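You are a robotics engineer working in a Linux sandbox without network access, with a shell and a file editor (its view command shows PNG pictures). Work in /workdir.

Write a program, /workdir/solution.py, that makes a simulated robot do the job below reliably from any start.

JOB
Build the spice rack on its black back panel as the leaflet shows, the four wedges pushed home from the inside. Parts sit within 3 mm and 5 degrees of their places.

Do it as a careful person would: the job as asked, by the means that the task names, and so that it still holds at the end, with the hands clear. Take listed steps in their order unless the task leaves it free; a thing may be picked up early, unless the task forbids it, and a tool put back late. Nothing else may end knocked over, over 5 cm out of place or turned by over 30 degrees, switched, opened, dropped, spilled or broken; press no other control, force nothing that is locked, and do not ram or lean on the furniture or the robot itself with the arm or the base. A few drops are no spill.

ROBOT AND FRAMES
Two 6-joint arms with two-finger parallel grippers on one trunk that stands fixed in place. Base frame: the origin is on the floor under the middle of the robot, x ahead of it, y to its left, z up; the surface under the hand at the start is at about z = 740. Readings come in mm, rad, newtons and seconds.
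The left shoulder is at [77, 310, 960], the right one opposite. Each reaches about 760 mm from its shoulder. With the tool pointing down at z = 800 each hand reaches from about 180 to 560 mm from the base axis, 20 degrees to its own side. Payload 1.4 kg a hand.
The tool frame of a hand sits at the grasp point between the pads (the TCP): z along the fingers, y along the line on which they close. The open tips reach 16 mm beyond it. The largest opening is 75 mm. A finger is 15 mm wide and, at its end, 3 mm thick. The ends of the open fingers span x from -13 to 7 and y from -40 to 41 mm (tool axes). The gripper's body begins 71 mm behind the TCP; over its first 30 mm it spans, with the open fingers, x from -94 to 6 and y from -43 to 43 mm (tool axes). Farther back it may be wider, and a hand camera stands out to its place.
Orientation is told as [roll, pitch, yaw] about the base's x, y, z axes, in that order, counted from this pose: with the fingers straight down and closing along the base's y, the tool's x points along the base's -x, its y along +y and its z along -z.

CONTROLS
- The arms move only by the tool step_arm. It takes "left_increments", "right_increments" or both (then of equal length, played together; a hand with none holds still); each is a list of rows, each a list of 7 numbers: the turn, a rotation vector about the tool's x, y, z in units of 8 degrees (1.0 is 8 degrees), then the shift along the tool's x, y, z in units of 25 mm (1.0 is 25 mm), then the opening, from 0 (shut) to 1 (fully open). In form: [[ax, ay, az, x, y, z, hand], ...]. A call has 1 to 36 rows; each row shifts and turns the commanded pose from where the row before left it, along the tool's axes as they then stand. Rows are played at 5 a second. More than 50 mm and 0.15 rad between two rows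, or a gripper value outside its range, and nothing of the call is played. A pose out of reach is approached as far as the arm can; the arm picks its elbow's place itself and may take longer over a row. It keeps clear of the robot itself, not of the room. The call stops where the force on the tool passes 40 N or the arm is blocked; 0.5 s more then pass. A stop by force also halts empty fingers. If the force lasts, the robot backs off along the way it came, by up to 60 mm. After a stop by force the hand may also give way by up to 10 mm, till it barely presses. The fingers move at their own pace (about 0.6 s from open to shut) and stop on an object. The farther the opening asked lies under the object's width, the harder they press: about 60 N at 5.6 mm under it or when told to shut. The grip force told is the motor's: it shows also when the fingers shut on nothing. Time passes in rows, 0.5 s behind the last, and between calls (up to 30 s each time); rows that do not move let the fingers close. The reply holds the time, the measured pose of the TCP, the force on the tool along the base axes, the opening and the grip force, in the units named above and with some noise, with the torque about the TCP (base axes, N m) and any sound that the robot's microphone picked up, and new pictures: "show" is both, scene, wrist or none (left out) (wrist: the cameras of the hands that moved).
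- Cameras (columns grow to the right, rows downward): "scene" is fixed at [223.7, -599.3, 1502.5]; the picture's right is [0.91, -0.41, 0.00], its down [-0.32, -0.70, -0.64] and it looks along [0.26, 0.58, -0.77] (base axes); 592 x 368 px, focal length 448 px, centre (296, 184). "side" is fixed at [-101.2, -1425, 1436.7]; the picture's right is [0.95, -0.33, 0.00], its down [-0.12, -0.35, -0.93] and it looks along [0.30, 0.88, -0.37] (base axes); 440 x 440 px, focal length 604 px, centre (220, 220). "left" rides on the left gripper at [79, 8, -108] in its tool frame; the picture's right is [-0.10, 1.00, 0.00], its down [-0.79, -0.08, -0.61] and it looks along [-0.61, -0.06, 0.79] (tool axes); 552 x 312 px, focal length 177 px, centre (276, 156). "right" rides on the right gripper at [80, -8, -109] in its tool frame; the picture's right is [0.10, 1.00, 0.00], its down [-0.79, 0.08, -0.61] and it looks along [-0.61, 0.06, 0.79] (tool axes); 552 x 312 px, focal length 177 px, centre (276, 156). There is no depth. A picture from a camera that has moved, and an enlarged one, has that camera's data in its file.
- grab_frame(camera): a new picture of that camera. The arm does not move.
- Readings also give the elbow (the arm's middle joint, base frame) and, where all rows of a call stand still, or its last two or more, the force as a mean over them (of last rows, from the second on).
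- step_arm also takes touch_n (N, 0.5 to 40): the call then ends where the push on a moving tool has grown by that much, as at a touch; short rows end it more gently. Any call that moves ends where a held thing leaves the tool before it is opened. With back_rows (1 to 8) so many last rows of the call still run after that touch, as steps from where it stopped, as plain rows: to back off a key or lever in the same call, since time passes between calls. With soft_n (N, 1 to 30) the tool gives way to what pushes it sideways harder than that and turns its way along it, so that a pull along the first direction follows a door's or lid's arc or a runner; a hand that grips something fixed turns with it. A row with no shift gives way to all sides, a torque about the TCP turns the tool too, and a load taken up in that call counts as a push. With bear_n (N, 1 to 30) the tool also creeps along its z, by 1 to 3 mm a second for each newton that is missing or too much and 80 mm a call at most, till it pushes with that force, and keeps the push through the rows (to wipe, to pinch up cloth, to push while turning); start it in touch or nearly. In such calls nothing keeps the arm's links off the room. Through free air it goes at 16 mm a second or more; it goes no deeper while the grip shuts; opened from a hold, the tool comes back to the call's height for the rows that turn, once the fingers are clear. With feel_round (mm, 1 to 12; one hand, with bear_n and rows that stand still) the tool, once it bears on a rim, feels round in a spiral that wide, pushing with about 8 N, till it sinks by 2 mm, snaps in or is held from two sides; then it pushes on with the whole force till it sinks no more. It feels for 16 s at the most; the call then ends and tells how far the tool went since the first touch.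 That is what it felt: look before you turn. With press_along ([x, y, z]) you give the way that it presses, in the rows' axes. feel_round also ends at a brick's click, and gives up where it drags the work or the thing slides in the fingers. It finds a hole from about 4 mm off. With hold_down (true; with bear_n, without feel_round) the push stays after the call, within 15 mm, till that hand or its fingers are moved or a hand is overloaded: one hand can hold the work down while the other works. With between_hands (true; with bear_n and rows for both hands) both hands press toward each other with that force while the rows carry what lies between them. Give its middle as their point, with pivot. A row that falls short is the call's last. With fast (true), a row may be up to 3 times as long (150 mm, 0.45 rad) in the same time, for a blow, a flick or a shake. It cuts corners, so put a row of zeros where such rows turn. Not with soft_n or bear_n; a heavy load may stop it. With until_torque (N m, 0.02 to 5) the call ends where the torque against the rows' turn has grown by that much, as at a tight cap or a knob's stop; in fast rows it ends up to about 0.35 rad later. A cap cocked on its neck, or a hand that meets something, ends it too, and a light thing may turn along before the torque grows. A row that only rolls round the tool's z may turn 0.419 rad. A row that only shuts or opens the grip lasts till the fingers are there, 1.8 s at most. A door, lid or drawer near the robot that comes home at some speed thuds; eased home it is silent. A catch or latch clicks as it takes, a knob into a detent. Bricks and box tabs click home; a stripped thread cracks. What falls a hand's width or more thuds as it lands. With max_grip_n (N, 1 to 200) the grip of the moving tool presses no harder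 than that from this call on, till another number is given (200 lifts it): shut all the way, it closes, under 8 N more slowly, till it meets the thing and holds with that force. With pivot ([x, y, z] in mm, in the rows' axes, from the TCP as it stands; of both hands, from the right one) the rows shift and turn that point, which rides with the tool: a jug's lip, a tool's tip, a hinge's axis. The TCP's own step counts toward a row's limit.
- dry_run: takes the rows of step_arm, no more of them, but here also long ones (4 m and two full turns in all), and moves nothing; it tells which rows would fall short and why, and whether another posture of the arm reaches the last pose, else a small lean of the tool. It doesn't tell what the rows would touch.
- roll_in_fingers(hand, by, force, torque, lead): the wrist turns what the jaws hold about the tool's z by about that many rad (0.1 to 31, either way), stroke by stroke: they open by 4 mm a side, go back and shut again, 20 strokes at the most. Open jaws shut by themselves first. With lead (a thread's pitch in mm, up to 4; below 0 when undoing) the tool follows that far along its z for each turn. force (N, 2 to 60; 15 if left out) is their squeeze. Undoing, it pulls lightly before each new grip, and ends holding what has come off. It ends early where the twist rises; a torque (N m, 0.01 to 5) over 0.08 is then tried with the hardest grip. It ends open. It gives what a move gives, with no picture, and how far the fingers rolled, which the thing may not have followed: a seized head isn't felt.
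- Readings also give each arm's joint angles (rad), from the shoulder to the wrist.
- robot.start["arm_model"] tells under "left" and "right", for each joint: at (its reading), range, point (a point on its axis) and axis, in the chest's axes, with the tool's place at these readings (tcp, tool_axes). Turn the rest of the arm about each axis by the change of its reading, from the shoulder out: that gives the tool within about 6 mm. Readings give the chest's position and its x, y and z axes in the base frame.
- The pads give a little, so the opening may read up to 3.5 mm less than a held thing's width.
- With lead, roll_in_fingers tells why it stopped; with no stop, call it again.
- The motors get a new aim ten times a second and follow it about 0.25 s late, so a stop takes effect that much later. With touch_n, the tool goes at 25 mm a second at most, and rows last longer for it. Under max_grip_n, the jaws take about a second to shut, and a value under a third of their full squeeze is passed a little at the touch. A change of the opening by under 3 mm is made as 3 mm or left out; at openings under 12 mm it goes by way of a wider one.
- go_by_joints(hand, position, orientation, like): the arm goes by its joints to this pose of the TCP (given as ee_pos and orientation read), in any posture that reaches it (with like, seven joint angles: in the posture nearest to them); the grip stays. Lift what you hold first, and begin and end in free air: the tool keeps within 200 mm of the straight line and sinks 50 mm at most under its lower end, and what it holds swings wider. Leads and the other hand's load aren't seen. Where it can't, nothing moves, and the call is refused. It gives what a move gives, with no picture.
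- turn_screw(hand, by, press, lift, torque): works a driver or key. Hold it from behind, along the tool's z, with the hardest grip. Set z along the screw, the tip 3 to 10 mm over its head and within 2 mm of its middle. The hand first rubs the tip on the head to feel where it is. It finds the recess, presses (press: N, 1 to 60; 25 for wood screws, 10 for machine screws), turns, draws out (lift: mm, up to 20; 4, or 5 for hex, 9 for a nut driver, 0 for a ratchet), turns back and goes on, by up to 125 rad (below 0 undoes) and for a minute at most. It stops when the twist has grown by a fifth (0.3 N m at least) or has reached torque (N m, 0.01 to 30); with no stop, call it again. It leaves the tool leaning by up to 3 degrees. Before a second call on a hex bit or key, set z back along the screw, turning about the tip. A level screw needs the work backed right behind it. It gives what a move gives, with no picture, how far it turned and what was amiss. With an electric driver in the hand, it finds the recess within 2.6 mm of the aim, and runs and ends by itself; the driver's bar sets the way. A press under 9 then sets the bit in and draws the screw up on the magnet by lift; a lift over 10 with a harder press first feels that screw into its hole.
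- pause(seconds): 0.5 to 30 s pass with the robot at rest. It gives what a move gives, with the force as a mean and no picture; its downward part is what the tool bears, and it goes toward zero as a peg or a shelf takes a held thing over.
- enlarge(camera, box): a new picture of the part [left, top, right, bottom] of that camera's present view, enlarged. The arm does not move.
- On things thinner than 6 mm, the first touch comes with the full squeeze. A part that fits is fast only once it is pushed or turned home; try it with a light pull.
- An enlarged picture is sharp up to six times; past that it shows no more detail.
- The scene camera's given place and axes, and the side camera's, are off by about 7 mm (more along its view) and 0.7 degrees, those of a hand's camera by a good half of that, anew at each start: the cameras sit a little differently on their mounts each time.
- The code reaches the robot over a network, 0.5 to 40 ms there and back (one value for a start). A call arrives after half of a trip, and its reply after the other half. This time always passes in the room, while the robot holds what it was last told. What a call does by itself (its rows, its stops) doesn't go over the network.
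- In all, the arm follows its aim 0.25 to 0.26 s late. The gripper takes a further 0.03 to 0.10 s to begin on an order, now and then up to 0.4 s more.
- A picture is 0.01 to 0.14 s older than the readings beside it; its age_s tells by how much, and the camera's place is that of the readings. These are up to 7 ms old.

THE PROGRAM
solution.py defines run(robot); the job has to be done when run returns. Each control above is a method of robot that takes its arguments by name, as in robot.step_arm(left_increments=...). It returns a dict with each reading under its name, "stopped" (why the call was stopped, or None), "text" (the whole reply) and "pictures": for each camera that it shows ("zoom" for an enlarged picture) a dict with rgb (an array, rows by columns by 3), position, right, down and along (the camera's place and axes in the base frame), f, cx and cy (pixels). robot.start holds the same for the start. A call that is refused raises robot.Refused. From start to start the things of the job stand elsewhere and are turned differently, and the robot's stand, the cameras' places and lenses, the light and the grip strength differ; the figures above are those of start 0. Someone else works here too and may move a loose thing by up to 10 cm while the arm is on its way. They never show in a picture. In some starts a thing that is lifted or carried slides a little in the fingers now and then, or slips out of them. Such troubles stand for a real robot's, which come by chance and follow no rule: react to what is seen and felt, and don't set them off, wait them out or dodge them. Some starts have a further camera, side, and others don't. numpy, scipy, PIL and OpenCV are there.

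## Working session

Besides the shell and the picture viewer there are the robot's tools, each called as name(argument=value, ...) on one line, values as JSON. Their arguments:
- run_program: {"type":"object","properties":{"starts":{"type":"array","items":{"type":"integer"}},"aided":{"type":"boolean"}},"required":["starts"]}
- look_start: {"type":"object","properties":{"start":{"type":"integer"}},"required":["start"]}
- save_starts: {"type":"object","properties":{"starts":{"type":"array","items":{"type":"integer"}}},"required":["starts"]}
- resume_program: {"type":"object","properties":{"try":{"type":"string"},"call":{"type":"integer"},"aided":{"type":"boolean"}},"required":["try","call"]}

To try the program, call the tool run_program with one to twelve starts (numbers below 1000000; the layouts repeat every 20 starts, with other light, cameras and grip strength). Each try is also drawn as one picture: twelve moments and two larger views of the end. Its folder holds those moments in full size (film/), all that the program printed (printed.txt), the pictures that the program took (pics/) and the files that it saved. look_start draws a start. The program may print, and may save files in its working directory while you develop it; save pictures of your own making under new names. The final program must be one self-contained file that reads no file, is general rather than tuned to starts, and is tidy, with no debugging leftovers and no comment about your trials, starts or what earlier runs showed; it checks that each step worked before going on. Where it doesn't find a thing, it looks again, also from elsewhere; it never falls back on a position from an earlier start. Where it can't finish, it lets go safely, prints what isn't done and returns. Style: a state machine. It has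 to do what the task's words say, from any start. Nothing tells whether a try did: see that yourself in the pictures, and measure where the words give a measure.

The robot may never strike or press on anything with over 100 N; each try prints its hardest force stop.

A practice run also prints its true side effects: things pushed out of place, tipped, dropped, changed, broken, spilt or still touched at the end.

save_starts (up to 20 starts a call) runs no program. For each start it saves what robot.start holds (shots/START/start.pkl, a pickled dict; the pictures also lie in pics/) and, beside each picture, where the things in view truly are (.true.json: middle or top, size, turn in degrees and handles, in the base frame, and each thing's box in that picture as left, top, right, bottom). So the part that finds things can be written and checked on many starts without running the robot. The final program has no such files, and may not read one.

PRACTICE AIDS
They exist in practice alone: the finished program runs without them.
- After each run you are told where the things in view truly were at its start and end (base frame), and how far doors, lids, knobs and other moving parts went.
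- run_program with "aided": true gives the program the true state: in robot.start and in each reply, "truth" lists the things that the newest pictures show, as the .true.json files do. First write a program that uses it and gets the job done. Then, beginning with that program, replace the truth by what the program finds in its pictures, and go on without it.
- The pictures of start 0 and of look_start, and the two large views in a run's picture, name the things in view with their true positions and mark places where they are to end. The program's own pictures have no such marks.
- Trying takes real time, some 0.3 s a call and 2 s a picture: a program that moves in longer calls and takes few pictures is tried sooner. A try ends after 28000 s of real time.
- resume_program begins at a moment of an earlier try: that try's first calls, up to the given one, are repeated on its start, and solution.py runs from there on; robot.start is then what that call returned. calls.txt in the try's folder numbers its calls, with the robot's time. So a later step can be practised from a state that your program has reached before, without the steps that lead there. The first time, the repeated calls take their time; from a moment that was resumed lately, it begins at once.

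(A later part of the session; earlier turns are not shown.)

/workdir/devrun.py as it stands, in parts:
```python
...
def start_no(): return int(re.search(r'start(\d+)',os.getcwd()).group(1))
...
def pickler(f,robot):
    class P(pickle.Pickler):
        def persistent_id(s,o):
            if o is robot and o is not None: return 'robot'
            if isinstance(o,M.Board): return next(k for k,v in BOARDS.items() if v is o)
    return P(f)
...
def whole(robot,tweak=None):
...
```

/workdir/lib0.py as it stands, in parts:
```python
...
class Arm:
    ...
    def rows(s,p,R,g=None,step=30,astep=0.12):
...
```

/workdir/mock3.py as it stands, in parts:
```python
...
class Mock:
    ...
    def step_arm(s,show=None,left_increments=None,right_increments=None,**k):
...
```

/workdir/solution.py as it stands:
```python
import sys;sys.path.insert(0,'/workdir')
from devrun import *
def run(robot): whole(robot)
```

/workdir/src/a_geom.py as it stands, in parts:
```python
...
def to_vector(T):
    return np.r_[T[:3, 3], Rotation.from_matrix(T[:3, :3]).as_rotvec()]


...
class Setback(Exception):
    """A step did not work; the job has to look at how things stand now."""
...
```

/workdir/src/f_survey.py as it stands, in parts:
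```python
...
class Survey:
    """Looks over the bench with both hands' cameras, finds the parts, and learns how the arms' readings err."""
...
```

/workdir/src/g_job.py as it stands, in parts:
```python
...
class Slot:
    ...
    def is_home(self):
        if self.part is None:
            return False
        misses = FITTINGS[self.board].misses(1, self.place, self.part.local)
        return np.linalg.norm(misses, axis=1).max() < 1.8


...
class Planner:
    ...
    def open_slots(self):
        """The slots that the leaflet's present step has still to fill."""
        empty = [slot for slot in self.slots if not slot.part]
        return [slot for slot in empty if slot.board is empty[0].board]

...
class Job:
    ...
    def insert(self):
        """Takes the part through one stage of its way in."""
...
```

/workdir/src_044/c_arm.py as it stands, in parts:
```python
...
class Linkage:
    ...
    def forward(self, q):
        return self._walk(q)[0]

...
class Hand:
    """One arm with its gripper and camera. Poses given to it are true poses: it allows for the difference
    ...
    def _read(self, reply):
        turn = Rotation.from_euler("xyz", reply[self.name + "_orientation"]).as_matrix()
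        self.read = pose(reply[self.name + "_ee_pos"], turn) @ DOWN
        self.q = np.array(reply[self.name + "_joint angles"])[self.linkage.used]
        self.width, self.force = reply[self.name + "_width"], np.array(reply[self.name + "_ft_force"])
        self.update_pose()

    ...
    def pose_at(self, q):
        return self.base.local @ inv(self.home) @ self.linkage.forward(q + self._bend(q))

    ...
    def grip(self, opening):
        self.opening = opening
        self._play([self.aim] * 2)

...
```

```bash
cd /workdir; cat src/e_work.py; cat src/d_plan.py | head -150
```

```text
# ---------------------------------------------------------------- looking, taking and putting down

def on_bench(mm, degrees):
    return spread([mm, mm, 0.15], [0.1, 0.1, degrees])


SEATED = spread(0.25, 0.15)
SEEN, MISSING, HIDDEN = "seen", "missing", "hidden"


class Lost(Setback):
    """A part is not where it was thought to be."""

    def __init__(self, part):
        super().__init__(f"a {NAMES[part.board]} is not where it was")
        self.part = part


def play_at_rest(T, mm, degrees):
    """Covariance, in its own frame, of a part's shift and turn on what it lies on. One that leans may go any way."""
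    gain = adjoint(pose(R=T[:3, :3].T))
    return gain @ on_bench(mm, degrees) @ gain.T if gap(T, flattened(T))[1] < 1 else spread(mm, degrees)


def is_upright(part):
    return part.world[2, 2] > 0.98


def play_in_fingers(part, mm, degrees):
    """Covariance, in the part's frame, of a slide and a twist between the pads."""
    gain = adjoint(inv(part.local))
    return gain @ spread([mm, 0.4, mm], [0.7, degrees, 0.7]) @ gain.T


class Workplace:
    """The two hands and what they know of the bench."""

    FAINT, PLAIN = 0.4, 0.85
    CLEARLY_BETTER = 15.0

    def __init__(self, robot):
        self.robot, self.belief, self.bench = robot, Belief(), BenchMap()
        self.hands = [Hand(robot, name, self.belief) for name in ("left", "right")]
        self.things, self.back, self.eyes = [], None, []
        self.clutter = self.doubtful = np.zeros((0, 3))

    def add(self, board, T, cov=None, parent=None):
        thing = Node(T, parent, board)
        self.things.append(thing)
        if cov is not None:
            self.belief.put(thing, cov)
        return thing

    def remove(self, thing):
        self.things.remove(thing)
        self.belief.forget(thing)

    def add_holder(self, part):
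        """Adds the plate and the cleats that keep a board upright."""
        self.add(PLATE, levelled(part.world, BENCH_Z + 3))
        for way in (-1, 1):
            self.add(CLEAT, levelled(part.world, BENCH_Z + 17) @ shift(y=way * (part.board.size[1] / 2 + 5)))

    def all(self, *boards):
        return [t for t in self.things if t.board in boards]

    def standing(self, *but):
        """All things that no hand holds."""
        return [t for t in self.things if t not in but and t not in [hand.held for hand in self.hands]]

    def obstacles(self, *but):
        return Obstacles(self.standing(*but), self.clutter)

    def parts_near(self, T, distance, *but):
        return [t for t in self.standing(*but) if t.board not in FIXTURES
                and np.linalg.norm(apply(t.world, t.board.skin) - T[:3, 3], axis=1).min() < distance]

    def at_rest(self, board, T):
        """The pose laid flat on the bench, or on the thing below it whose top is nearer to its foot."""
        T = flattened(T)
        skins = [apply(t.world, t.board.skin) for t in self.standing()]
        tops = [skin[:, 2].max() for skin in skins if np.linalg.norm(skin[:, :2] - T[:2, 3], axis=1).min() < board.size[0] / 2]
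        return board.set_on(min([BENCH_Z] + tops, key=lambda z: abs(z - board.foot(T))), T)

    # -- looking

    def find_mount(self, hand):
        box = hand.shoot().view().box_round(apply(hand.pose, block((8, -10), (-48, 48), (16, -12))), 3)
        view = View(hand.enlarged(box), hand.camera)
        fit = FingerFit(hand, view).step([view], 8, 30, 200).loosen(8).step([view], 8, 8)
        if fit.found[fit.fingers] > 0.5:
            self.belief.absorb(fit)
        else:
            fit.undo()
        self.belief.forget(fit.fingers)
        return fit.found[fit.fingers] > 0.5

    def study(self, shots, targets, close_ups=(), slips=None, twins=()):
        """Fits the targets to a shot from one hand or from each, and to close-ups of some points while the shots
        are new. The slips give, for some targets, how far they may have gone if they no longer fit where they were,
        and the twins, other poses of theirs that they might be mistaken for.
        Returns, for each target, whether it is seen, missing or hidden."""
        wide, near, targets = [shot.view() for shot in shots], [], list(targets)
        verdicts = dict.fromkeys(targets, MISSING)

        def fitted(belief):
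            fit = Fit(belief, targets, self.things, wide)
            fit.step(wide, 8, 35, 150).loosen(8).step(wide, 6, 10)
            if close_ups:
                near[:] = near or [shot.close_up(view.box_round(points())) for shot, view in zip(shots, wide) for points in close_ups]
                fit.loosen(8).step(wide + near, 8, 28, 40)
            return fit.loosen(4).step(wide + near, 8, 10).loosen(2).step(wide + near, 8, 5).undo()

        def rival(turn):
            bold, places = Belief().become(self.belief), {thing: thing.local for thing in slips}
            for thing, cov in slips.items():
                thing.local = thing.local @ turn
                bold.widen(thing, cov)
            fit = fitted(bold)
            for thing, T in places.items():
                thing.local = T
            return fit.score - self.CLEARLY_BETTER, fit, bold

        while targets:
            fit, belief = fitted(self.belief), self.belief
            if slips and (twins or min(fit.found[t] for t in slips) < self.PLAIN):
                _, fit, belief = max([(fit.score, fit, belief), *map(rival, [np.eye(4), *twins])], key=lambda r: r[0])
            missing = [t for t in targets if fit.count[t] >= 8 and fit.found[t] < self.FAINT]
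            if not missing:
                self.belief.become(belief).absorb(fit.redo())
                verdicts.update({t: SEEN if fit.count[t] >= 8 else HIDDEN for t in targets})
                break
            targets.remove(min(missing, key=fit.found.get))
            slips = {t: cov for t, cov in (slips or {}).items() if t in targets}
        return verdicts

    def look(self, hands, targets, close_ups=(), slips=None, twins=()):
        shots = [hand.shoot(*[other for other in hands if other is not hand]) for hand in hands]
        verdicts = self.study(shots, targets, close_ups, slips, twins)
        for hand in hands:
            hand.keep_correction()
        return verdicts

    @staticmethod
    def close_ups(part, points):
        """For each of some points of a part, a function that tells what a close-up of it has to show."""
        return [lambda p=p: apply(part.world, p + np.array(block((-32, 32), (-24, 24), (-12, 34)))) for p in points]

    # -- moving

    def swing(self, hand, target):
        """Brings the tool near a pose, round the things on the bench."""
        load = hand.held and Solid(apply(hand.held.local, hand.held.board.corners()), 2)
        obstacles = Obstacles([t for t in self.things if t is not hand.held], self.clutter)
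        goal, margin = (result[0] for result in hand.postures([target]))
        for detour in (0, 0.4, 1.0) if margin > 0 else ():
            with contextlib.suppress(OutOfReach):
                return hand.follow(find_route(hand, goal, obstacles, load, detour))
        raise OutOfReach(f"the {hand.name} arm cannot get to where it is needed")

    def travel(self, hand, target):
        self.swing(hand, target)
        hand.settle(target, 2.0, 0.8)

    def park(self, hand):
        rest = shift(300, hand.side * 370, 980) @ rot("z", hand.side * 10) @ DOWN
        if gap(hand.pose, rest)[0] > 20:
            self.swing(hand, rest)

    def other(self, hand):
        return self.hands[hand is self.hands[0]]

    def make_way_for(self, hand):
        self.park(self.other(hand))

    def watch(self, hand, tools, points, facing):
        """Brings the other hand to where its camera sees the points that this hand works on from the tool poses.
        Returns the hands that can look."""
        watcher = self.other(hand)
        T = viewpoint(watcher, hand, tools, points, facing, self.standing(), self.obstacles())
        watcher.opening = watcher.FULL_OPENING
        if T is not None:
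            with contextlib.suppress(OutOfReach):
                self.swing(watcher, T)
                return [hand, watcher]
        self.park(watcher)
        return [hand]

    # -- taking and letting go

    def close_on(self, hand, part, grasp):
        """Closes the hand on a part, looking at it on the way; together with the other hand, if that holds it."""
        hand.opening, planned = grasp.opening, part.world
        self.travel(hand, planned @ grasp.approach @ HOVER)
        hand.grasp, self.eyes = grasp, [hand] + [giver for giver in self.hands if giver.held]
        close_ups = self.close_ups(part, [grasp.approach[:3, 3] - [0, 0, 14]])
        doubts = [] if part.parent else (END_FOR_END if is_upright(part) else OTHER_FACE).get(part.board, [])
        for height, twins in ((28, doubts), (0, [])):
            self.belief.widen(part, play_at_rest(planned, 1.5, 1.5))
            if self.look(self.eyes, [part], close_ups, {part: play_at_rest(planned, 10, 8)}, twins)[part] != SEEN:
                raise Lost(part)
            if np.any(np.array(gap(planned, part.world)) > (25, 20)):
                raise Setback(f"a {NAMES[part.board]} lies otherwise than was thought")
            hand.glide(part.world @ grasp.approach @ shift(z=-height))
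            hand.settle(part.world @ grasp.approach @ shift(z=-height))
        hand.grip(0)
        if not hand.is_holding():
            raise Lost(part)

    def take(self, hand, part, grasp):
        self.make_way_for(hand)
        self.close_on(hand, part, grasp)
        self.take_over(hand, part)

    def take_over(self, hand, part):
        """Notes that the closed fingers have centred a part and turned it into line, has the other hand leave it,
        and looks at it there before it is lifted."""
        hand.held, grasp, giver = part, hand.grasp, self.other(hand)
        part.attach(hand.frame)
        twist = to_vector(inv(grasp.approach) @ inv(part.local)) * [1, 0, 1, 0, 1, 0]
        part.local = inv(grasp.tool @ from_vector(twist))
        self.belief.put(part, play_in_fingers(part, 1.5 + abs(grasp.slew) / 10, 1.5))
        if giver.held:
            giver.held, self.eyes = None, [hand]
            self.open_and_leave(giver)
            self.park(giver)
        if self.look_at_held(hand, [], [grasp.tool[:3, 3] - [0, 0, 14]], 0)[part] == MISSING:
            hand.held = None
            raise Lost(part)

    def carry(self, hand, *targets, **options):
        """Moves the held part along straight lines through poses."""
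        hand.glide(*[T @ inv(hand.held.local) for T in targets], **options)
        self.check_hold(hand)

    def bring(self, hand, T):
        """Carries the held part to a pose, round the things on the bench."""
        self.travel(hand, T @ inv(hand.held.local))
        self.check_hold(hand)

    @staticmethod
    def check_hold(hand):
        if not hand.is_holding():
            raise Setback(f"a {NAMES[hand.held.board]} has slipped out of the fingers")

    def look_at_held(self, hand, company, points, play):
        """Looks at the held part, which has this much play since the last look unless it has slid.
        After a long way, with a play of 1 or more, it may have slid far down."""
        part = hand.held
        slides = [shift(*-depth * part.world[2, :3]) for depth in range(10, int(0.55 * part.board.size[2]), 10) if play >= 1]
        self.belief.widen(part, play_in_fingers(part, play, play))
        return self.look(self.eyes, [part] + company, self.close_ups(part, points), {part: play_in_fingers(part, 7, 6)}, slides)

    def touch_down(self, hand, T):
        """Lowers the held part to a pose, and on until the hand stays behind its command because the part bears."""
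        tool = T @ inv(hand.held.local)
        self.carry(hand, shift(z=9) @ T)
        hand.settle(shift(z=9) @ tool, 1.2, 0.7)
        if hand.is_bearing():
            return
        for depth in range(4, 20, 3):
            self.carry(hand, shift(z=-depth) @ T, speed=28)
            if hand.pose[2, 3] - tool[2, 3] + depth > 3.2:
                break

    def put_down(self, hand, T):
        part, company = hand.held, self.parts_near(T, 120)
        foot = np.array([[0, 0, -part.board.size[2] / 2]])
        self.eyes = [hand]
        self.bring(hand, LIFT @ T)
        if self.look_at_held(hand, company, foot, 1.0)[part] == MISSING:
            self.leave_below(hand)
            raise Lost(part)
        self.touch_down(hand, T)
        hand.glide(hand.pose)
        T = self.at_rest(part.board, shift(z=(T - part.world)[2, 3]) @ part.world)
        self.let_go(hand, T, None, play_at_rest(T, 2, 3))
        if self.look([hand], [part] + company, self.close_ups(part, foot), {part: play_at_rest(T, 8, 8)})[part] != SEEN:
            raise Lost(part)

    def leave_below(self, hand):
        """Sets the held part on whatever is below it."""
        hand.lower_until_touch()
        hand.held = None
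        self.open_and_leave(hand)

    def let_go(self, hand, local, parent, cov):
        part, hand.held = hand.held, None
        part.local, part.parent = local, parent
        self.belief.put(part, cov)
        self.open_and_leave(hand)

    @staticmethod
    def open_and_leave(hand):
        opening, hand.grasp, hand.aim = hand.grasp.opening, None, hand.read
        hand.grip(opening)
        hand.glide(hand.pose @ HOVER)


# ---------------------------------------------------------------- grasps and free space

class Grasp:
    """A way to hold a part: the tool's pose in the part's frame, the width between the pads, and its drawback.
    It is given for the part in some attitude. With a slew or a lean the hand comes at an angle,
    and the closing fingers turn the part into line."""

    def __init__(self, attitude, tip, turn, tilt, slew, lean, width, air, cost):
        def tool(heading, roll):
            place = inv(attitude) @ shift(*tip) @ shift(z=5.7 * abs(np.sin(np.radians(tilt))))
            return place @ rot("z", heading) @ rot("x", roll) @ rot("y", -tilt) @ DOWN @ shift(-1, 0, -TIP)

        self.tool, self.approach, self.along = tool(turn, 0), tool(turn + slew, lean), apply(inv(attitude), tip)[0]
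        self.width, self.opening = width, width + 2 * air + 30 * abs(np.tan(np.radians(slew)))
        self.slew, self.cost = slew, cost + ((tilt - 5) / 22) ** 2


def grasps(spots, width, air, turns=(0, 180), tilts=(-20, -10, 0, 8, 16, 24, 32, 38, 44), slews=(0,), leans=(0,), attitude=np.eye(4)):
    """Grasps with the fingertips at each of the spots, given as (x, y, z, drawback)."""
    return [Grasp(attitude, spot[:3], *angles, width, air, spot[3])
            for spot, *angles in itertools.product(spots, turns, tilts, slews, leans)]


def grasps_from_either_end(spots, width, air):
    """Grasps at spots given as (distance from the middle toward the hand's camera, z, drawback)."""
    return [grasp for turn, way in ((0, -1), (180, 1))
            for grasp in grasps([(way * x, 0, z, cost) for x, z, cost in spots], width, air, [turn])]


def grasps_on_fallen_strip(distances):
    """Across the width of a shelf or the divider that lies on a face, at these distances from its middle."""
    spots = [(way * x, 0, z, cost + x / 100) for way in (-1, 1) for x in distances for z, cost in ((-3.5, 10), (0, 13))]
    return [grasp for roll in (-90, 90) for grasp in grasps(spots, 60, 7, tilts=(-16, 0, 16, 32), attitude=rot("x", roll))]


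def grasps_on_fallen_wedge():
    """Across the length, the head or the tongue of a wedge that lies on a face, and across a face from all round."""
    choices, tilts = [], (-34, -17, 0, 15, 30, 44)
    for way in (-1, 1):
        lying = rot("x", 90 * way)
        choices += grasps([(0, 8.5 * way, -3, 10)], 46, 5, (90, -90), tilts, attitude=lying)
        choices += grasps([(-15, 0, -2, 10), (-15, 0, 0.5, 12)], 22, 5, tilts=tilts, attitude=lying)
        choices += grasps([(3, 7 * way, -2, 11), (12, 7.4 * way, -1, 14)], 8, 4, tilts=tilts, attitude=lying)
    for pitch in range(-135, 181, 45):
        turned = rot("y", pitch)
        spots = [(*apply(turned, middle) - [0, 0, 3], 10) for middle in ((-15, 0, 0), (5, 0, -7))]
        choices += grasps(spots, 9, 5, tilts=(-17, 0, 17), attitude=turned)
    return choices + grasps([(0, 0, 3, 10)], 46, 5, (90, -90), tilts, attitude=rot("x", 180))


# Grasps with this drawback or more are meant for parts that have fallen.
MAKESHIFT = 10

# Long parts are best held so that the hand's camera sees their near end.
GRASPS = {
    BACK: grasps([(x, TABS[0][0], -2.5, 0) for x in (-118.15, 118.15)], 23.7, 4.5, (90, -90), (-10, 0, 10, 20, 30)),
    SIDE: grasps_from_either_end([(-25, -12, 1.5), (0, -12, 0.4), (20, -12, 0), (45, -12, 1.2)], 12, 9),
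    SHELF: grasps_from_either_end([(-22, 0, 3), (48, -4, 0), (65, -4, 1.2)], 9, 9) + grasps_on_fallen_strip((35, 70)),
    DIVIDER: (grasps_from_either_end([(x, z, (x / 20) ** 2 + z / 4) for x in (-24, -12, 0, 12, 24) for z in (0, 10)], 9, 9)
              + grasps_on_fallen_strip([30])),
    RAIL: (grasps_from_either_end([(-30, -3.5, 3), (0, -3.5, 1.2), (30, -3.5, 0), (55, -3.5, 1.5)], 34, 9)
           + grasps([(x, 0, -3.5, 6) for x in (-80, 80)], 34, 7, tilts=(0, 16))
           + grasps([(x, 0, -1.2, 10) for x in (-60, 0, 60)], 34, 6, tilts=(0, 16), leans=(-6, 6))
           + grasps([(x, 0, 0, 12 + abs(x) / 20) for x in (-70, -35, 0, 35, 70)], 34, 5, tilts=(-20, 0, 20, 40))
           + [grasp for roll in (-90, 90)
              for grasp in grasps([(x, 0, 2, 12) for x in (-50, 0, 50)], 9, 6, tilts=(0, 20), attitude=rot("x", roll))]),
    WEDGE: (grasps([(-18, 0, -7.5, 0), (-4, 0, -9, 1.5)], 9, 8) + grasps([(-18, 0, -7.5, 0)], 9, 8, [180], (4, 12))
            + grasps([(-20, 0, -7.5, 2)], 9, 8, [180], (20, 26, 32)) + grasps([(0, 0, -9, 9)], 46, 7, (90, -90))
            + grasps([(-15, 0, -7.5, 0.5)], 9, 8, tilts=(24, 32, 38, 44), slews=(-48, -32, -16, 16, 32, 48))
            + grasps([(-15, 0, -2, 5)], 9, 7, tilts=(0, 16, 32), leans=(-20, -10, 10, 20)) + grasps_on_fallen_wedge()),
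}

# The attitudes in which a fallen part may be let go so that it settles as it should stand, or else on a face.
RIGHTED = {WEDGE: [np.eye(4)] + [rot(axis, angle) for axis in "xy" for angle in (-12, 12)],
           RAIL: [rot("x", angle) for angle in (0, -44, 44)]}
ON_A_FACE = {WEDGE: [rot("x", angle) for angle in (-90, 90, -102, 102)], RAIL: []}
HOVER, LIFT = shift(z=-55), shift(z=35)


class Obstacles:
    """Things that the gripper, and what it carries, must keep off."""

    ENOUGH = 15.0

    def __init__(self, things, points=np.zeros((0, 3))):
        self.points = np.vstack([points] + [apply(t.world, t.board.skin) for t in things])

    def plus(self, board, T):
        return Obstacles([Node(T, None, board)], self.points)

    def around(self, T, radius=330):
        return Obstacles([], self.points[np.linalg.norm(self.points - T[:3, 3], axis=1) < radius])

    def clearance(self, tool, width, load=None):
        """How much more room there is than the least that is needed, in millimetres."""
        local = apply(inv(tool), self.points)
        near = local[(np.abs(local - [0, 0, -105]) < [125, 85, 145]).all(1)]
        folded = np.c_[near[:, 0], np.abs(near[:, 1]) - width / 2, near[:, 2]]
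        tests = [(s, folded, [0, width / 2, 0]) for s in FINGER] + [(s, near, 0) for s in (PALM, CAMERA, WRIST)]
        room = self.ENOUGH
        for solid, points, offset in tests + ([(load, local, 0)] if load else []):
            corners = solid.corners + offset
            lowest = apply(tool, corners if solid is load else np.vstack([corners, corners * [1, -1, 1]]))[:, 2].min()
            above_bench = lowest - BENCH_Z - solid.margin if solid is not FINGER[0] else 5 * (lowest - BENCH_Z - 0.3)
            room = min(room, above_bench, solid.distance(points).min(initial=np.inf) - solid.margin)
        return room

    def room_for(self, board, T):
        """Distance from the board's bounding box to the nearest thing that reaches above its foot."""
        local = apply(inv(T), self.points)
        local = local[local[:, 2] > 1.5 - board.size[2] / 2]
        return (np.abs(local) - board.size / 2)[:, :2].max(1).min(initial=np.inf)


def posture_cost(margin):
    return np.where(margin > 0.06, (0.22 / (np.maximum(margin, 0) + 0.05)) ** 2, np.inf)


def reach(hands, board, poses, costs):
    """For each of the board's poses, the least total of the given costs and the posture's, over hands and grasps."""
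    best = np.full(len(poses), np.inf)
    for hand, row in zip(hands, costs):
        row = row + (from_above(board, poses[0]) if len(poses) else np.inf)
        useful = [k for k in np.argsort(row)[:24] if np.isfinite(row[k])]
        if useful:
            tools = np.array(poses)[:, None] @ np.array([GRASPS[board][k].tool for k in useful])
            margin = hand.postures(tools.reshape(-1, 4, 4))[1].reshape(len(poses), -1)
            best = np.minimum(best, (posture_cost(margin) + row[useful]).min(1))
    return best


def from_above(board, T):
    """For each grasp, 0 if its hand is above the board at this pose, else infinity."""
    return np.array([0 if (T @ grasp.tool)[2, 2] < -0.68 else np.inf for grasp in GRASPS[board]])


def access(hands, board, T, obstacles, costs=0.0, entry=None):
    """Adds to the costs, for each hand and grasp, that of taking the board from pose T or, given the entry pose,
    of bringing it there; with the coming and going of the open fingers. Infinite where that cannot be done."""
    costs, obstacles = np.zeros((len(hands), 1)) + costs + from_above(board, T), obstacles.around(T)
    useful, with_board = np.flatnonzero(np.isfinite(costs).any(0)), obstacles.plus(board, T)
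    if not len(useful):
        return costs
    choices = [GRASPS[board][k] for k in useful]
    held = np.array([g.approach if entry is None else g.tool for g in choices])
    tools = np.stack([T @ held, T @ held @ HOVER, (LIFT @ T if entry is None else entry) @ held, T @ held @ shift(z=-25)], 1)
    openings = np.repeat([g.opening for g in choices], 3)
    costs[:, useful] += [posture_cost(hand.postures(tools[:, :3].reshape(-1, 4, 4), openings)[1].reshape(-1, 3).min(1))
```

```bash
cd /workdir; cat > exp9.py <<'E'
import sys;sys.path.insert(0,'/workdir')
from devrun import *
def run(robot):
    rng=np.random.default_rng(start_no());left={SHELF:rng.integers(0,2),DIVIDER:0};fo=Hand.follow
    def follow(h,route):
        if h.held and h.held.board in left and h.grasp.cost<MAKESHIFT and len(route)>6:
            b=h.held.board;left[b]-=1
            if left[b]==-1:
                k=min(rng.integers(3,7),len(route)-2);rows=[];h.aim=h.read
                for i,reading in enumerate(h.linkage.forward(route)[:min(36,k+3)]):
                    step=to_vector(inv(h.aim)@reading);h.aim=reading
                    rows.append([*np.degrees(step[3:])/8,*step[:3]/25,0 if i<k else (h.grasp.width+8)/75])
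                print('\nDROP row',k,'of',len(route),'at',(h.pose_at(route[min(k,len(route)-1)])@h.held.local)[:3,3].round())
                h._read(h.robot.step_arm(**{h.name+'_increments':np.round(rows,5).tolist()},show='none'));h.aim=h.read;h.grip(0)
                raise Setback('forced slip')
        return fo(h,route)
    Hand.follow=follow
    sr=Survey.run;N=[0]
    def srun(S):
        N[0]+=1
        if 1<N[0]<5:
            with open(f'S{N[0]}.pkl','wb') as f: pickler(f,S.work.robot).dump(S)
        return sr(S)
    Survey.run=srun
    def tweak(J):
        J.MOST_SETBACKS=4
        os_=J.plan.open_slots
        ch=Job.choose
        def choose(self):
            o=self.plan.open_slots()
            if o and o[0].board is RAIL and all(s.is_home() for s in self.plan.slots if s.part): return None
            return ch(self)
        Job.choose=choose
    whole(robot,tweak)
E
cp exp9.py solution.py
```

```text
(no output)
```

run_program(starts=[180,181,182,183,184,185,186,187])

```text
start 180: the program ran to its end; ended at 520 s after 436 calls; force stops 0; side effects: none; picture: runs/045_start180/film.png
truly, at the start (base frame, mm): spice rack back middle [499.0, -40.0, 746.0], turned -95.0 degrees; birch side panel middle [500.0, 210.0, 795.0], turned 0.0 degrees; white shelf strip middle [500.0, -215.0, 776.0], turned 0.0 degrees; oak guard rail middle [328.0, 114.0, 744.0], turned 103.0 degrees; walnut wedge middle [645.0, 256.0, 751.0], turned 160.0 degrees; walnut wedge middle [620.0, 310.0, 751.0], turned -15.0 degrees; birch side panel middle [500.0, 155.0, 795.0], turned 0.0 degrees; white shelf strip middle [500.0, -270.0, 776.0], turned 0.0 degrees; oak guard rail middle [309.0, -202.0, 744.0], turned -82.0 degrees; walnut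 wedge middle [488.0, -335.0, 751.0], turned -18.0 degrees; walnut wedge middle [647.0, -79.0, 751.0], turned 67.0 degrees; black divider middle [500.0, 265.0, 776.0], turned 0.0 degrees; green rocker switch middle [360.0, 510.0, 760.0], turned -90.0 degrees; white rocker switch middle [440.0, 510.0, 760.0], turned -90.0 degrees; clear fuse cover middle [335.0, 630.0, 752.0], turned -90.0 degrees; yellow rocker switch middle [520.0, 510.0, 760.0], turned -90.0 degrees
truly, at the end (base frame, mm): spice rack back middle [405.0, -33.0, 746.0], turned -91.0 degrees; birch side panel middle [407.0, 67.0, 790.0], turned -1.0 degrees; white shelf strip middle [500.0, -217.0, 776.0], turned 0.0 degrees; oak guard rail middle [413.0, 336.0, 744.0], turned -180.0 degrees; walnut wedge middle [645.0, 256.0, 751.0], turned 160.0 degrees; walnut wedge middle [620.0, 310.0, 751.0], turned -15.0 degrees; birch side panel middle [404.0, -133.0, 790.0], turned -1.0 degrees; white shelf strip middle [441.0, -189.0, 764.0], turned 0.0 degrees; oak guard rail middle [411.0, -396.0, 744.0], turned 180.0 degrees; walnut wedge middle [488.0, -335.0, 751.0], turned -18.0 degrees; walnut wedge middle [647.0, -79.0, 751.0], turned 67.0 degrees; black divider middle [500.0, 265.0, 776.0], turned 0.0 degrees; green rocker switch middle [360.0, 510.0, 760.0], turned -90.0 degrees; blue plug middle [297.0, -521.0, 747.0], turned 0.0 degrees; blue plug middle [342.0, -521.0, 747.0], turned 0.0 degrees; green plug middle [382.0, -521.0, 747.0], turned 0.0 degrees
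back_offs 0 again 0 | Setback: a rail is not where it was | Setback: forced slip | Setback: no shelf is in sight and in reach | Setback: no shelf is in sight and in reach | Setback: no shelf is in sight and in reach | Not done: 2 x shelf, 1 x divider, 2 x rail, 4 x wedge | END c436 2 mounted; real 18 min cpu 136 s

start 181: the program ran to its end; ended at 673 s after 667 calls; force stops 0; side effects: none; picture: runs/045_start181/film.png
truly, at the start (base frame, mm): spice rack back middle [518.0, -74.0, 746.0], turned -112.0 degrees; birch side panel middle [500.0, 160.0, 795.0], turned 0.0 degrees; white shelf strip middle [500.0, -265.0, 776.0], turned 0.0 degrees; oak guard rail middle [296.0, 80.0, 744.0], turned -89.0 degrees; walnut wedge middle [373.0, 225.0, 751.0], turned -143.0 degrees; walnut wedge middle [695.0, 181.0, 751.0], turned -15.0 degrees; birch side panel middle [500.0, 105.0, 795.0], turned 0.0 degrees; white shelf strip middle [500.0, -320.0, 776.0], turned 0.0 degrees; oak guard rail middle [320.0, -203.0, 744.0], turned -79.0 degrees; walnut wedge middle [438.0, -394.0, 751.0], turned -154.0 degrees; walnut wedge middle [341.0, -378.0, 751.0], turned -169.0 degrees; black divider middle [500.0, 215.0, 776.0], turned 0.0 degrees; green rocker switch middle [360.0, 460.0, 760.0], turned -90.0 degrees; white rocker switch middle [440.0, 460.0, 760.0], turned -90.0 degrees; clear fuse cover middle [335.0, 580.0, 752.0], turned -90.0 degrees; yellow rocker switch middle [520.0, 460.0, 760.0], turned -90.0 degrees
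truly, at the end (base frame, mm): spice rack back middle [381.0, -82.0, 746.0], turned -91.0 degrees; birch side panel middle [382.0, 18.0, 790.0], turned -1.0 degrees; white shelf strip middle [396.0, -82.0, 782.0], turned 89.0 degrees; oak guard rail middle [532.0, 291.0, 744.0], turned 0.0 degrees; walnut wedge middle [373.0, 225.0, 751.0], turned -143.0 degrees; walnut wedge middle [695.0, 181.0, 751.0], turned -15.0 degrees; birch side panel middle [380.0, -182.0, 790.0], turned -1.0 degrees; white shelf strip middle [306.0, -82.0, 782.0], turned 89.0 degrees; oak guard rail middle [281.0, -392.0, 744.0], turned 90.0 degrees; walnut wedge middle [438.0, -394.0, 751.0], turned -154.0 degrees; walnut wedge middle [341.0, -378.0, 751.0], turned -169.0 degrees; black divider middle [351.0, -82.0, 782.0], turned 0.0 degrees; green rocker switch middle [360.0, 460.0, 760.0], turned -90.0 degrees; white rocker switch middle [440.0, 460.0, 760.0], turned -90.0 degrees; blue plug middle [297.0, -571.0, 747.0], turned 0.0 degrees; clear fuse cover middle [335.0, 580.0, 752.0], turned -90.0 degrees
back_offs 0 again 0 | Setback: forced slip | Setback: forced slip | Not done: 2 x rail, 4 x wedge | END c667 5 mounted; real 25 min cpu 183 s

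start 182: the program ran to its end; ended at 606 s after 547 calls; force stops 0; side effects: none; picture: runs/045_start182/film.png
truly, at the start (base frame, mm): spice rack back middle [530.0, -10.0, 746.0], turned 93.0 degrees; birch side panel middle [500.0, 210.0, 795.0], turned 0.0 degrees; white shelf strip middle [500.0, -215.0, 776.0], turned 0.0 degrees; oak guard rail middle [321.0, 122.0, 744.0], turned -104.0 degrees; walnut wedge middle [384.0, 324.0, 751.0], turned 114.0 degrees; walnut wedge middle [667.0, 199.0, 751.0], turned -18.0 degrees; birch side panel middle [500.0, 155.0, 795.0], turned 0.0 degrees; white shelf strip middle [500.0, -270.0, 776.0], turned 0.0 degrees; oak guard rail middle [318.0, -216.0, 744.0], turned 86.0 degrees; walnut wedge middle [303.0, -388.0, 751.0], turned -104.0 degrees; walnut wedge middle [385.0, -374.0, 751.0], turned 50.0 degrees; black divider middle [500.0, 265.0, 776.0], turned 0.0 degrees; green rocker switch middle [360.0, 510.0, 760.0], turned -90.0 degrees; white rocker switch middle [440.0, 510.0, 760.0], turned -90.0 degrees; clear fuse cover middle [335.0, 630.0, 752.0], turned -90.0 degrees; yellow rocker switch middle [520.0, 510.0, 760.0], turned -90.0 degrees
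truly, at the end (base frame, mm): spice rack back middle [401.0, -33.0, 746.0], turned 90.0 degrees; birch side panel middle [401.0, -133.0, 790.0], turned -180.0 degrees; white shelf strip middle [495.0, -186.0, 767.0], turned 6.0 degrees; oak guard rail middle [561.0, 336.0, 744.0], turned 0.0 degrees; walnut wedge middle [384.0, 324.0, 751.0], turned 114.0 degrees; walnut wedge middle [667.0, 199.0, 751.0], turned -18.0 degrees; birch side panel middle [401.0, 67.0, 790.0], turned -180.0 degrees; white shelf strip middle [386.0, -33.0, 782.0], turned 90.0 degrees; oak guard rail middle [583.0, -354.0, 744.0], turned 0.0 degrees; walnut wedge middle [303.0, -388.0, 751.0], turned -104.0 degrees; walnut wedge middle [385.0, -374.0, 751.0], turned 50.0 degrees; black divider middle [500.0, 265.0, 776.0], turned 0.0 degrees; green rocker switch middle [360.0, 510.0, 760.0], turned -90.0 degrees; blue plug middle [297.0, -521.0, 747.0], turned 0.0 degrees; blue plug middle [342.0, -521.0, 747.0], turned 0.0 degrees; green plug middle [382.0, -521.0, 747.0], turned 0.0 degrees
back_offs 0 again 0 | Setback: forced slip | Setback: no shelf is in sight and in reach | Setback: no shelf is in sight and in reach | Setback: no shelf is in sight and in reach | Setback: no shelf is in sight and in reach | Not done: 1 x shelf, 1 x divider, 2 x rail, 4 x wedge | END c547 3 mounted; real 21 min cpu 146 s

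start 183: the program ran to its end; ended at 558 s after 537 calls; force stops 0; side effects: none; picture: runs/045_start183/film.png
truly, at the start (base frame, mm): spice rack back middle [462.0, -13.0, 746.0], turned -91.0 degrees; birch side panel middle [450.0, 210.0, 795.0], turned 0.0 degrees; white shelf strip middle [450.0, -215.0, 776.0], turned 0.0 degrees; oak guard rail middle [278.0, 142.0, 744.0], turned -87.0 degrees; walnut wedge middle [289.0, 347.0, 751.0], turned 77.0 degrees; walnut wedge middle [591.0, 291.0, 751.0], turned -119.0 degrees; birch side panel middle [450.0, 155.0, 795.0], turned 0.0 degrees; white shelf strip middle [450.0, -270.0, 776.0], turned 0.0 degrees; oak guard rail middle [275.0, -205.0, 744.0], turned -84.0 degrees; walnut wedge middle [581.0, -181.0, 751.0], turned -6.0 degrees; walnut wedge middle [452.0, -393.0, 751.0], turned -31.0 degrees; black divider middle [450.0, 265.0, 776.0], turned 0.0 degrees; green rocker switch middle [310.0, 510.0, 760.0], turned -90.0 degrees; white rocker switch middle [390.0, 510.0, 760.0], turned -90.0 degrees; clear fuse cover middle [285.0, 630.0, 752.0], turned -90.0 degrees; yellow rocker switch middle [470.0, 510.0, 760.0], turned -90.0 degrees
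truly, at the end (base frame, mm): spice rack back middle [403.0, -31.0, 746.0], turned -91.0 degrees; birch side panel middle [405.0, 69.0, 790.0], turned -1.0 degrees; white shelf strip middle [441.0, -189.0, 770.0], turned 18.0 degrees; oak guard rail middle [588.0, -340.0, 744.0], turned 180.0 degrees; walnut wedge middle [289.0, 347.0, 751.0], turned 77.0 degrees; walnut wedge middle [591.0, 291.0, 751.0], turned -119.0 degrees; birch side panel middle [401.0, -131.0, 790.0], turned -1.0 degrees; white shelf strip middle [328.0, -30.0, 782.0], turned 89.0 degrees; oak guard rail middle [275.0, -205.0, 744.0], turned -84.0 degrees; walnut wedge middle [581.0, -181.0, 751.0], turned -6.0 degrees; walnut wedge middle [452.0, -393.0, 751.0], turned -31.0 degrees; black divider middle [450.0, 265.0, 776.0], turned 0.0 degrees; green rocker switch middle [310.0, 510.0, 760.0], turned -90.0 degrees; blue plug middle [293.0, -521.0, 747.0], turned 0.0 degrees; white rocker switch middle [390.0, 510.0, 760.0], turned -90.0 degrees; green plug middle [332.0, -521.0, 747.0], turned 0.0 degrees
back_offs 1 again 0 | Setback: forced slip | Setback: no shelf is in sight and in reach | Setback: no shelf is in sight and in reach | Setback: no shelf is in sight and in reach | Setback: no shelf is in sight and in reach | Not done: 1 x shelf, 1 x divider, 2 x rail, 4 x wedge | END c537 3 mounted; real 20 min cpu 143 s

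start 184: the program ran to its end; ended at 719 s after 641 calls; force stops 0; side effects: none; picture: runs/045_start184/film.png
truly, at the start (base frame, mm): spice rack back middle [526.0, -18.0, 746.0], turned -86.0 degrees; birch side panel middle [500.0, 210.0, 795.0], turned 0.0 degrees; white shelf strip middle [500.0, -215.0, 776.0], turned 0.0 degrees; oak guard rail middle [312.0, 116.0, 744.0], turned -102.0 degrees; walnut wedge middle [659.0, 339.0, 751.0], turned 7.0 degrees; walnut wedge middle [530.0, 345.0, 751.0], turned -93.0 degrees; birch side panel middle [500.0, 155.0, 795.0], turned 0.0 degrees; white shelf strip middle [500.0, -270.0, 776.0], turned 0.0 degrees; oak guard rail middle [341.0, -267.0, 744.0], turned 91.0 degrees; walnut wedge middle [391.0, 4.0, 751.0], turned -93.0 degrees; walnut wedge middle [639.0, -181.0, 751.0], turned 172.0 degrees; black divider middle [500.0, 265.0, 776.0], turned 0.0 degrees; green rocker switch middle [360.0, 510.0, 760.0], turned -90.0 degrees; white rocker switch middle [440.0, 510.0, 760.0], turned -90.0 degrees; yellow rocker switch middle [520.0, 510.0, 760.0], turned -90.0 degrees
truly, at the end (base frame, mm): spice rack back middle [407.0, -33.0, 746.0], turned -90.0 degrees; birch side panel middle [407.0, 67.0, 790.0], turned 0.0 degrees; white shelf strip middle [332.0, -33.0, 782.0], turned 90.0 degrees; oak guard rail middle [351.0, 241.0, 744.0], turned 60.0 degrees; walnut wedge middle [659.0, 339.0, 751.0], turned 7.0 degrees; walnut wedge middle [530.0, 345.0, 751.0], turned -93.0 degrees; birch side panel middle [406.0, -133.0, 790.0], turned 0.0 degrees; white shelf strip middle [422.0, -33.0, 782.0], turned 90.0 degrees; oak guard rail middle [310.0, -333.0, 744.0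], turned -89.0 degrees; walnut wedge middle [302.0, 316.0, 751.0], turned -90.0 degrees; walnut wedge middle [639.0, -181.0, 751.0], turned 172.0 degrees; black divider middle [437.0, 155.0, 763.0], turned 0.0 degrees; green rocker switch middle [360.0, 510.0, 760.0], turned -90.0 degrees; blue plug middle [297.0, -521.0, 747.0], turned 0.0 degrees; blue plug middle [342.0, -521.0, 747.0], turned 0.0 degrees; green plug middle [382.0, -521.0, 747.0], turned 0.0 degrees
back_offs 0 again 0 | Setback: forced slip | Setback: no shelf is in sight and in reach | Setback: forced slip | Setback: no divider is in sight and in reach | Setback: no divider is in sight and in reach | Not done: 1 x divider, 2 x rail, 4 x wedge | END c641 4 mounted; real 25 min cpu 184 s

start 185: the program ran to its end; ended at 641 s after 517 calls; force stops 0; side effects: none; picture: runs/045_start185/film.png
truly, at the start (base frame, mm): spice rack back middle [491.0, -22.0, 746.0], turned 96.0 degrees; birch side panel middle [500.0, 210.0, 795.0], turned 0.0 degrees; white shelf strip middle [500.0, -215.0, 776.0], turned 0.0 degrees; oak guard rail middle [297.0, 85.0, 744.0], turned 79.0 degrees; walnut wedge middle [708.0, 268.0, 751.0], turned 7.0 degrees; walnut wedge middle [681.0, 360.0, 751.0], turned 63.0 degrees; birch side panel middle [500.0, 155.0, 795.0], turned 0.0 degrees; white shelf strip middle [500.0, -270.0, 776.0], turned 0.0 degrees; oak guard rail middle [300.0, -285.0, 744.0], turned -104.0 degrees; walnut wedge middle [635.0, -60.0, 751.0], turned 114.0 degrees; walnut wedge middle [512.0, -328.0, 751.0], turned -145.0 degrees; black divider middle [500.0, 265.0, 776.0], turned 0.0 degrees; green rocker switch middle [360.0, 510.0, 760.0], turned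 -90.0 degrees; clear fuse cover middle [335.0, 630.0, 752.0], turned -90.0 degrees; white rocker switch middle [440.0, 510.0, 760.0], turned -90.0 degrees; yellow rocker switch middle [520.0, 510.0, 760.0], turned -90.0 degrees
truly, at the end (base frame, mm): spice rack back middle [400.0, -40.0, 746.0], turned 89.0 degrees; birch side panel middle [398.0, -140.0, 790.0], turned 179.0 degrees; white shelf strip middle [500.0, -214.0, 776.0], turned 0.0 degrees; oak guard rail middle [438.0, 336.0, 744.0], turned 180.0 degrees; walnut wedge middle [708.0, 268.0, 751.0], turned 7.0 degrees; walnut wedge middle [681.0, 360.0, 751.0], turned 63.0 degrees; birch side panel middle [402.0, 60.0, 790.0], turned 179.0 degrees; white shelf strip middle [430.0, -248.0, 775.0], turned 0.0 degrees; oak guard rail middle [424.0, -419.0, 744.0], turned -165.0 degrees; walnut wedge middle [635.0, -60.0, 751.0], turned 114.0 degrees; walnut wedge middle [512.0, -328.0, 751.0], turned -145.0 degrees; black divider middle [500.0, 265.0, 776.0], turned 0.0 degrees; green rocker switch middle [360.0, 510.0, 760.0], turned -90.0 degrees; blue plug middle [297.0, -521.0, 747.0], turned 0.0 degrees; blue plug middle [342.0, -521.0, 747.0], turned 0.0 degrees; green plug middle [382.0, -521.0, 747.0], turned 0.0 degrees
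back_offs 0 again 0 | Setback: forced slip | Setback: a shelf is not where it was | Setback: a shelf is not where it was | Setback: a shelf is not where it was | Setback: a shelf is not where it was | Not done: 2 x shelf, 1 x divider, 2 x rail, 4 x wedge | END c517 2 mounted; real 21 min cpu 207 s

start 186: the program ran to its end; ended at 524 s after 431 calls; force stops 0; side effects: none; picture: runs/045_start186/film.png
truly, at the start (base frame, mm): spice rack back middle [454.0, -25.0, 746.0], turned -99.0 degrees; birch side panel middle [450.0, 210.0, 795.0], turned 0.0 degrees; white shelf strip middle [450.0, -215.0, 776.0], turned 0.0 degrees; oak guard rail middle [277.0, 124.0, 744.0], turned -84.0 degrees; walnut wedge middle [567.0, 325.0, 751.0], turned 72.0 degrees; walnut wedge middle [477.0, 328.0, 751.0], turned -9.0 degrees; birch side panel middle [450.0, 155.0, 795.0], turned 0.0 degrees; white shelf strip middle [450.0, -270.0, 776.0], turned 0.0 degrees; oak guard rail middle [276.0, -249.0, 744.0], turned 87.0 degrees; walnut wedge middle [293.0, -71.0, 751.0], turned 73.0 degrees; walnut wedge middle [564.0, -381.0, 751.0], turned 108.0 degrees; black divider middle [450.0, 265.0, 776.0], turned 0.0 degrees; green rocker switch middle [310.0, 510.0, 760.0], turned -90.0 degrees; white rocker switch middle [390.0, 510.0, 760.0], turned -90.0 degrees; clear fuse cover middle [285.0, 630.0, 752.0], turned -90.0 degrees; yellow rocker switch middle [470.0, 510.0, 760.0], turned -90.0 degrees
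truly, at the end (base frame, mm): spice rack back middle [408.0, -31.0, 746.0], turned -90.0 degrees; birch side panel middle [408.0, 69.0, 790.0], turned -1.0 degrees; white shelf strip middle [450.0, -216.0, 776.0], turned 0.0 degrees; oak guard rail middle [250.0, -255.0, 744.0], turned -90.0 degrees; walnut wedge middle [567.0, 325.0, 751.0], turned 72.0 degrees; walnut wedge middle [477.0, 328.0, 751.0], turned -9.0 degrees; birch side panel middle [407.0, -132.0, 790.0], turned -1.0 degrees; white shelf strip middle [406.0, -187.0, 763.0], turned 0.0 degrees; oak guard rail middle [367.0, -412.0, 744.0], turned 15.0 degrees; walnut wedge middle [360.0, 335.0, 751.0], turned -179.0 degrees; walnut wedge middle [564.0, -381.0, 751.0], turned 108.0 degrees; black divider middle [450.0, 265.0, 776.0], turned 0.0 degrees; green rocker switch middle [310.0, 510.0, 760.0], turned -90.0 degrees; white rocker switch middle [390.0, 510.0, 760.0], turned -90.0 degrees; blue plug middle [293.0, -521.0, 747.0], turned 0.0 degrees; green plug middle [332.0, -521.0, 747.0], turned 0.0 degrees
back_offs 0 again 0 | Setback: forced slip | Setback: no shelf is in sight and in reach | Setback: no shelf is in sight and in reach | Setback: no shelf is in sight and in reach | Setback: no shelf is in sight and in reach | Not done: 2 x shelf, 1 x divider, 2 x rail, 4 x wedge | END c431 2 mounted; real 18 min cpu 134 s

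start 187: the program ran to its end; ended at 1043 s after 1169 calls; force stops 0; side effects: none; picture: runs/045_start187/film.png
truly, at the start (base frame, mm): spice rack back middle [528.0, -33.0, 746.0], turned -101.0 degrees; birch side panel middle [500.0, 210.0, 795.0], turned 0.0 degrees; white shelf strip middle [500.0, -215.0, 776.0], turned 0.0 degrees; oak guard rail middle [610.0, 311.0, 744.0], turned 177.0 degrees; walnut wedge middle [367.0, 252.0, 751.0], turned -81.0 degrees; walnut wedge middle [539.0, 368.0, 751.0], turned -155.0 degrees; birch side panel middle [500.0, 155.0, 795.0], turned 0.0 degrees; white shelf strip middle [500.0, -270.0, 776.0], turned 0.0 degrees; oak guard rail middle [324.0, -38.0, 744.0], turned 67.0 degrees; walnut wedge middle [475.0, -367.0, 751.0], turned 4.0 degrees; walnut wedge middle [511.0, -424.0, 751.0], turned -64.0 degrees; black divider middle [500.0, 265.0, 776.0], turned 0.0 degrees; green rocker switch middle [360.0, 510.0, 760.0], turned -90.0 degrees; clear fuse cover middle [335.0, 630.0, 752.0], turned -90.0 degrees; white rocker switch middle [440.0, 510.0, 760.0], turned -90.0 degrees; yellow rocker switch middle [520.0, 510.0, 760.0], turned -90.0 degrees
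truly, at the end (base frame, mm): spice rack back middle [408.0, -34.0, 746.0], turned -90.0 degrees; birch side panel middle [409.0, 66.0, 790.0], turned 0.0 degrees; white shelf strip middle [424.0, -34.0, 782.0], turned 90.0 degrees; oak guard rail middle [610.0, 311.0, 744.0], turned 177.0 degrees; walnut wedge middle [367.0, 252.0, 751.0], turned -81.0 degrees; walnut wedge middle [539.0, 368.0, 751.0], turned -155.0 degrees; birch side panel middle [408.0, -134.0, 790.0], turned 0.0 degrees; white shelf strip middle [333.0, -35.0, 782.0], turned 90.0 degrees; oak guard rail middle [290.0, -349.0, 744.0], turned -90.0 degrees; walnut wedge middle [475.0, -367.0, 751.0], turned 4.0 degrees; walnut wedge middle [511.0, -424.0, 751.0], turned -64.0 degrees; black divider middle [379.0, -34.0, 812.0], turned -179.0 degrees; green rocker switch middle [360.0, 510.0, 760.0], turned -90.0 degrees; blue plug middle [297.0, -521.0, 747.0], turned 0.0 degrees; blue plug middle [342.0, -521.0, 747.0], turned 0.0 degrees; green plug middle [382.0, -521.0, 747.0], turned 0.0 degrees
back_offs 12 again 0 | Setback: forced slip | Setback: forced slip | Setback: a divider does not go in | Setback: a divider does not go in | Setback: a divider cannot be made out in the fingers | Not done: 1 x divider, 2 x rail, 4 x wedge | END c1169 4 mounted; real 46 min cpu 247 s
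```

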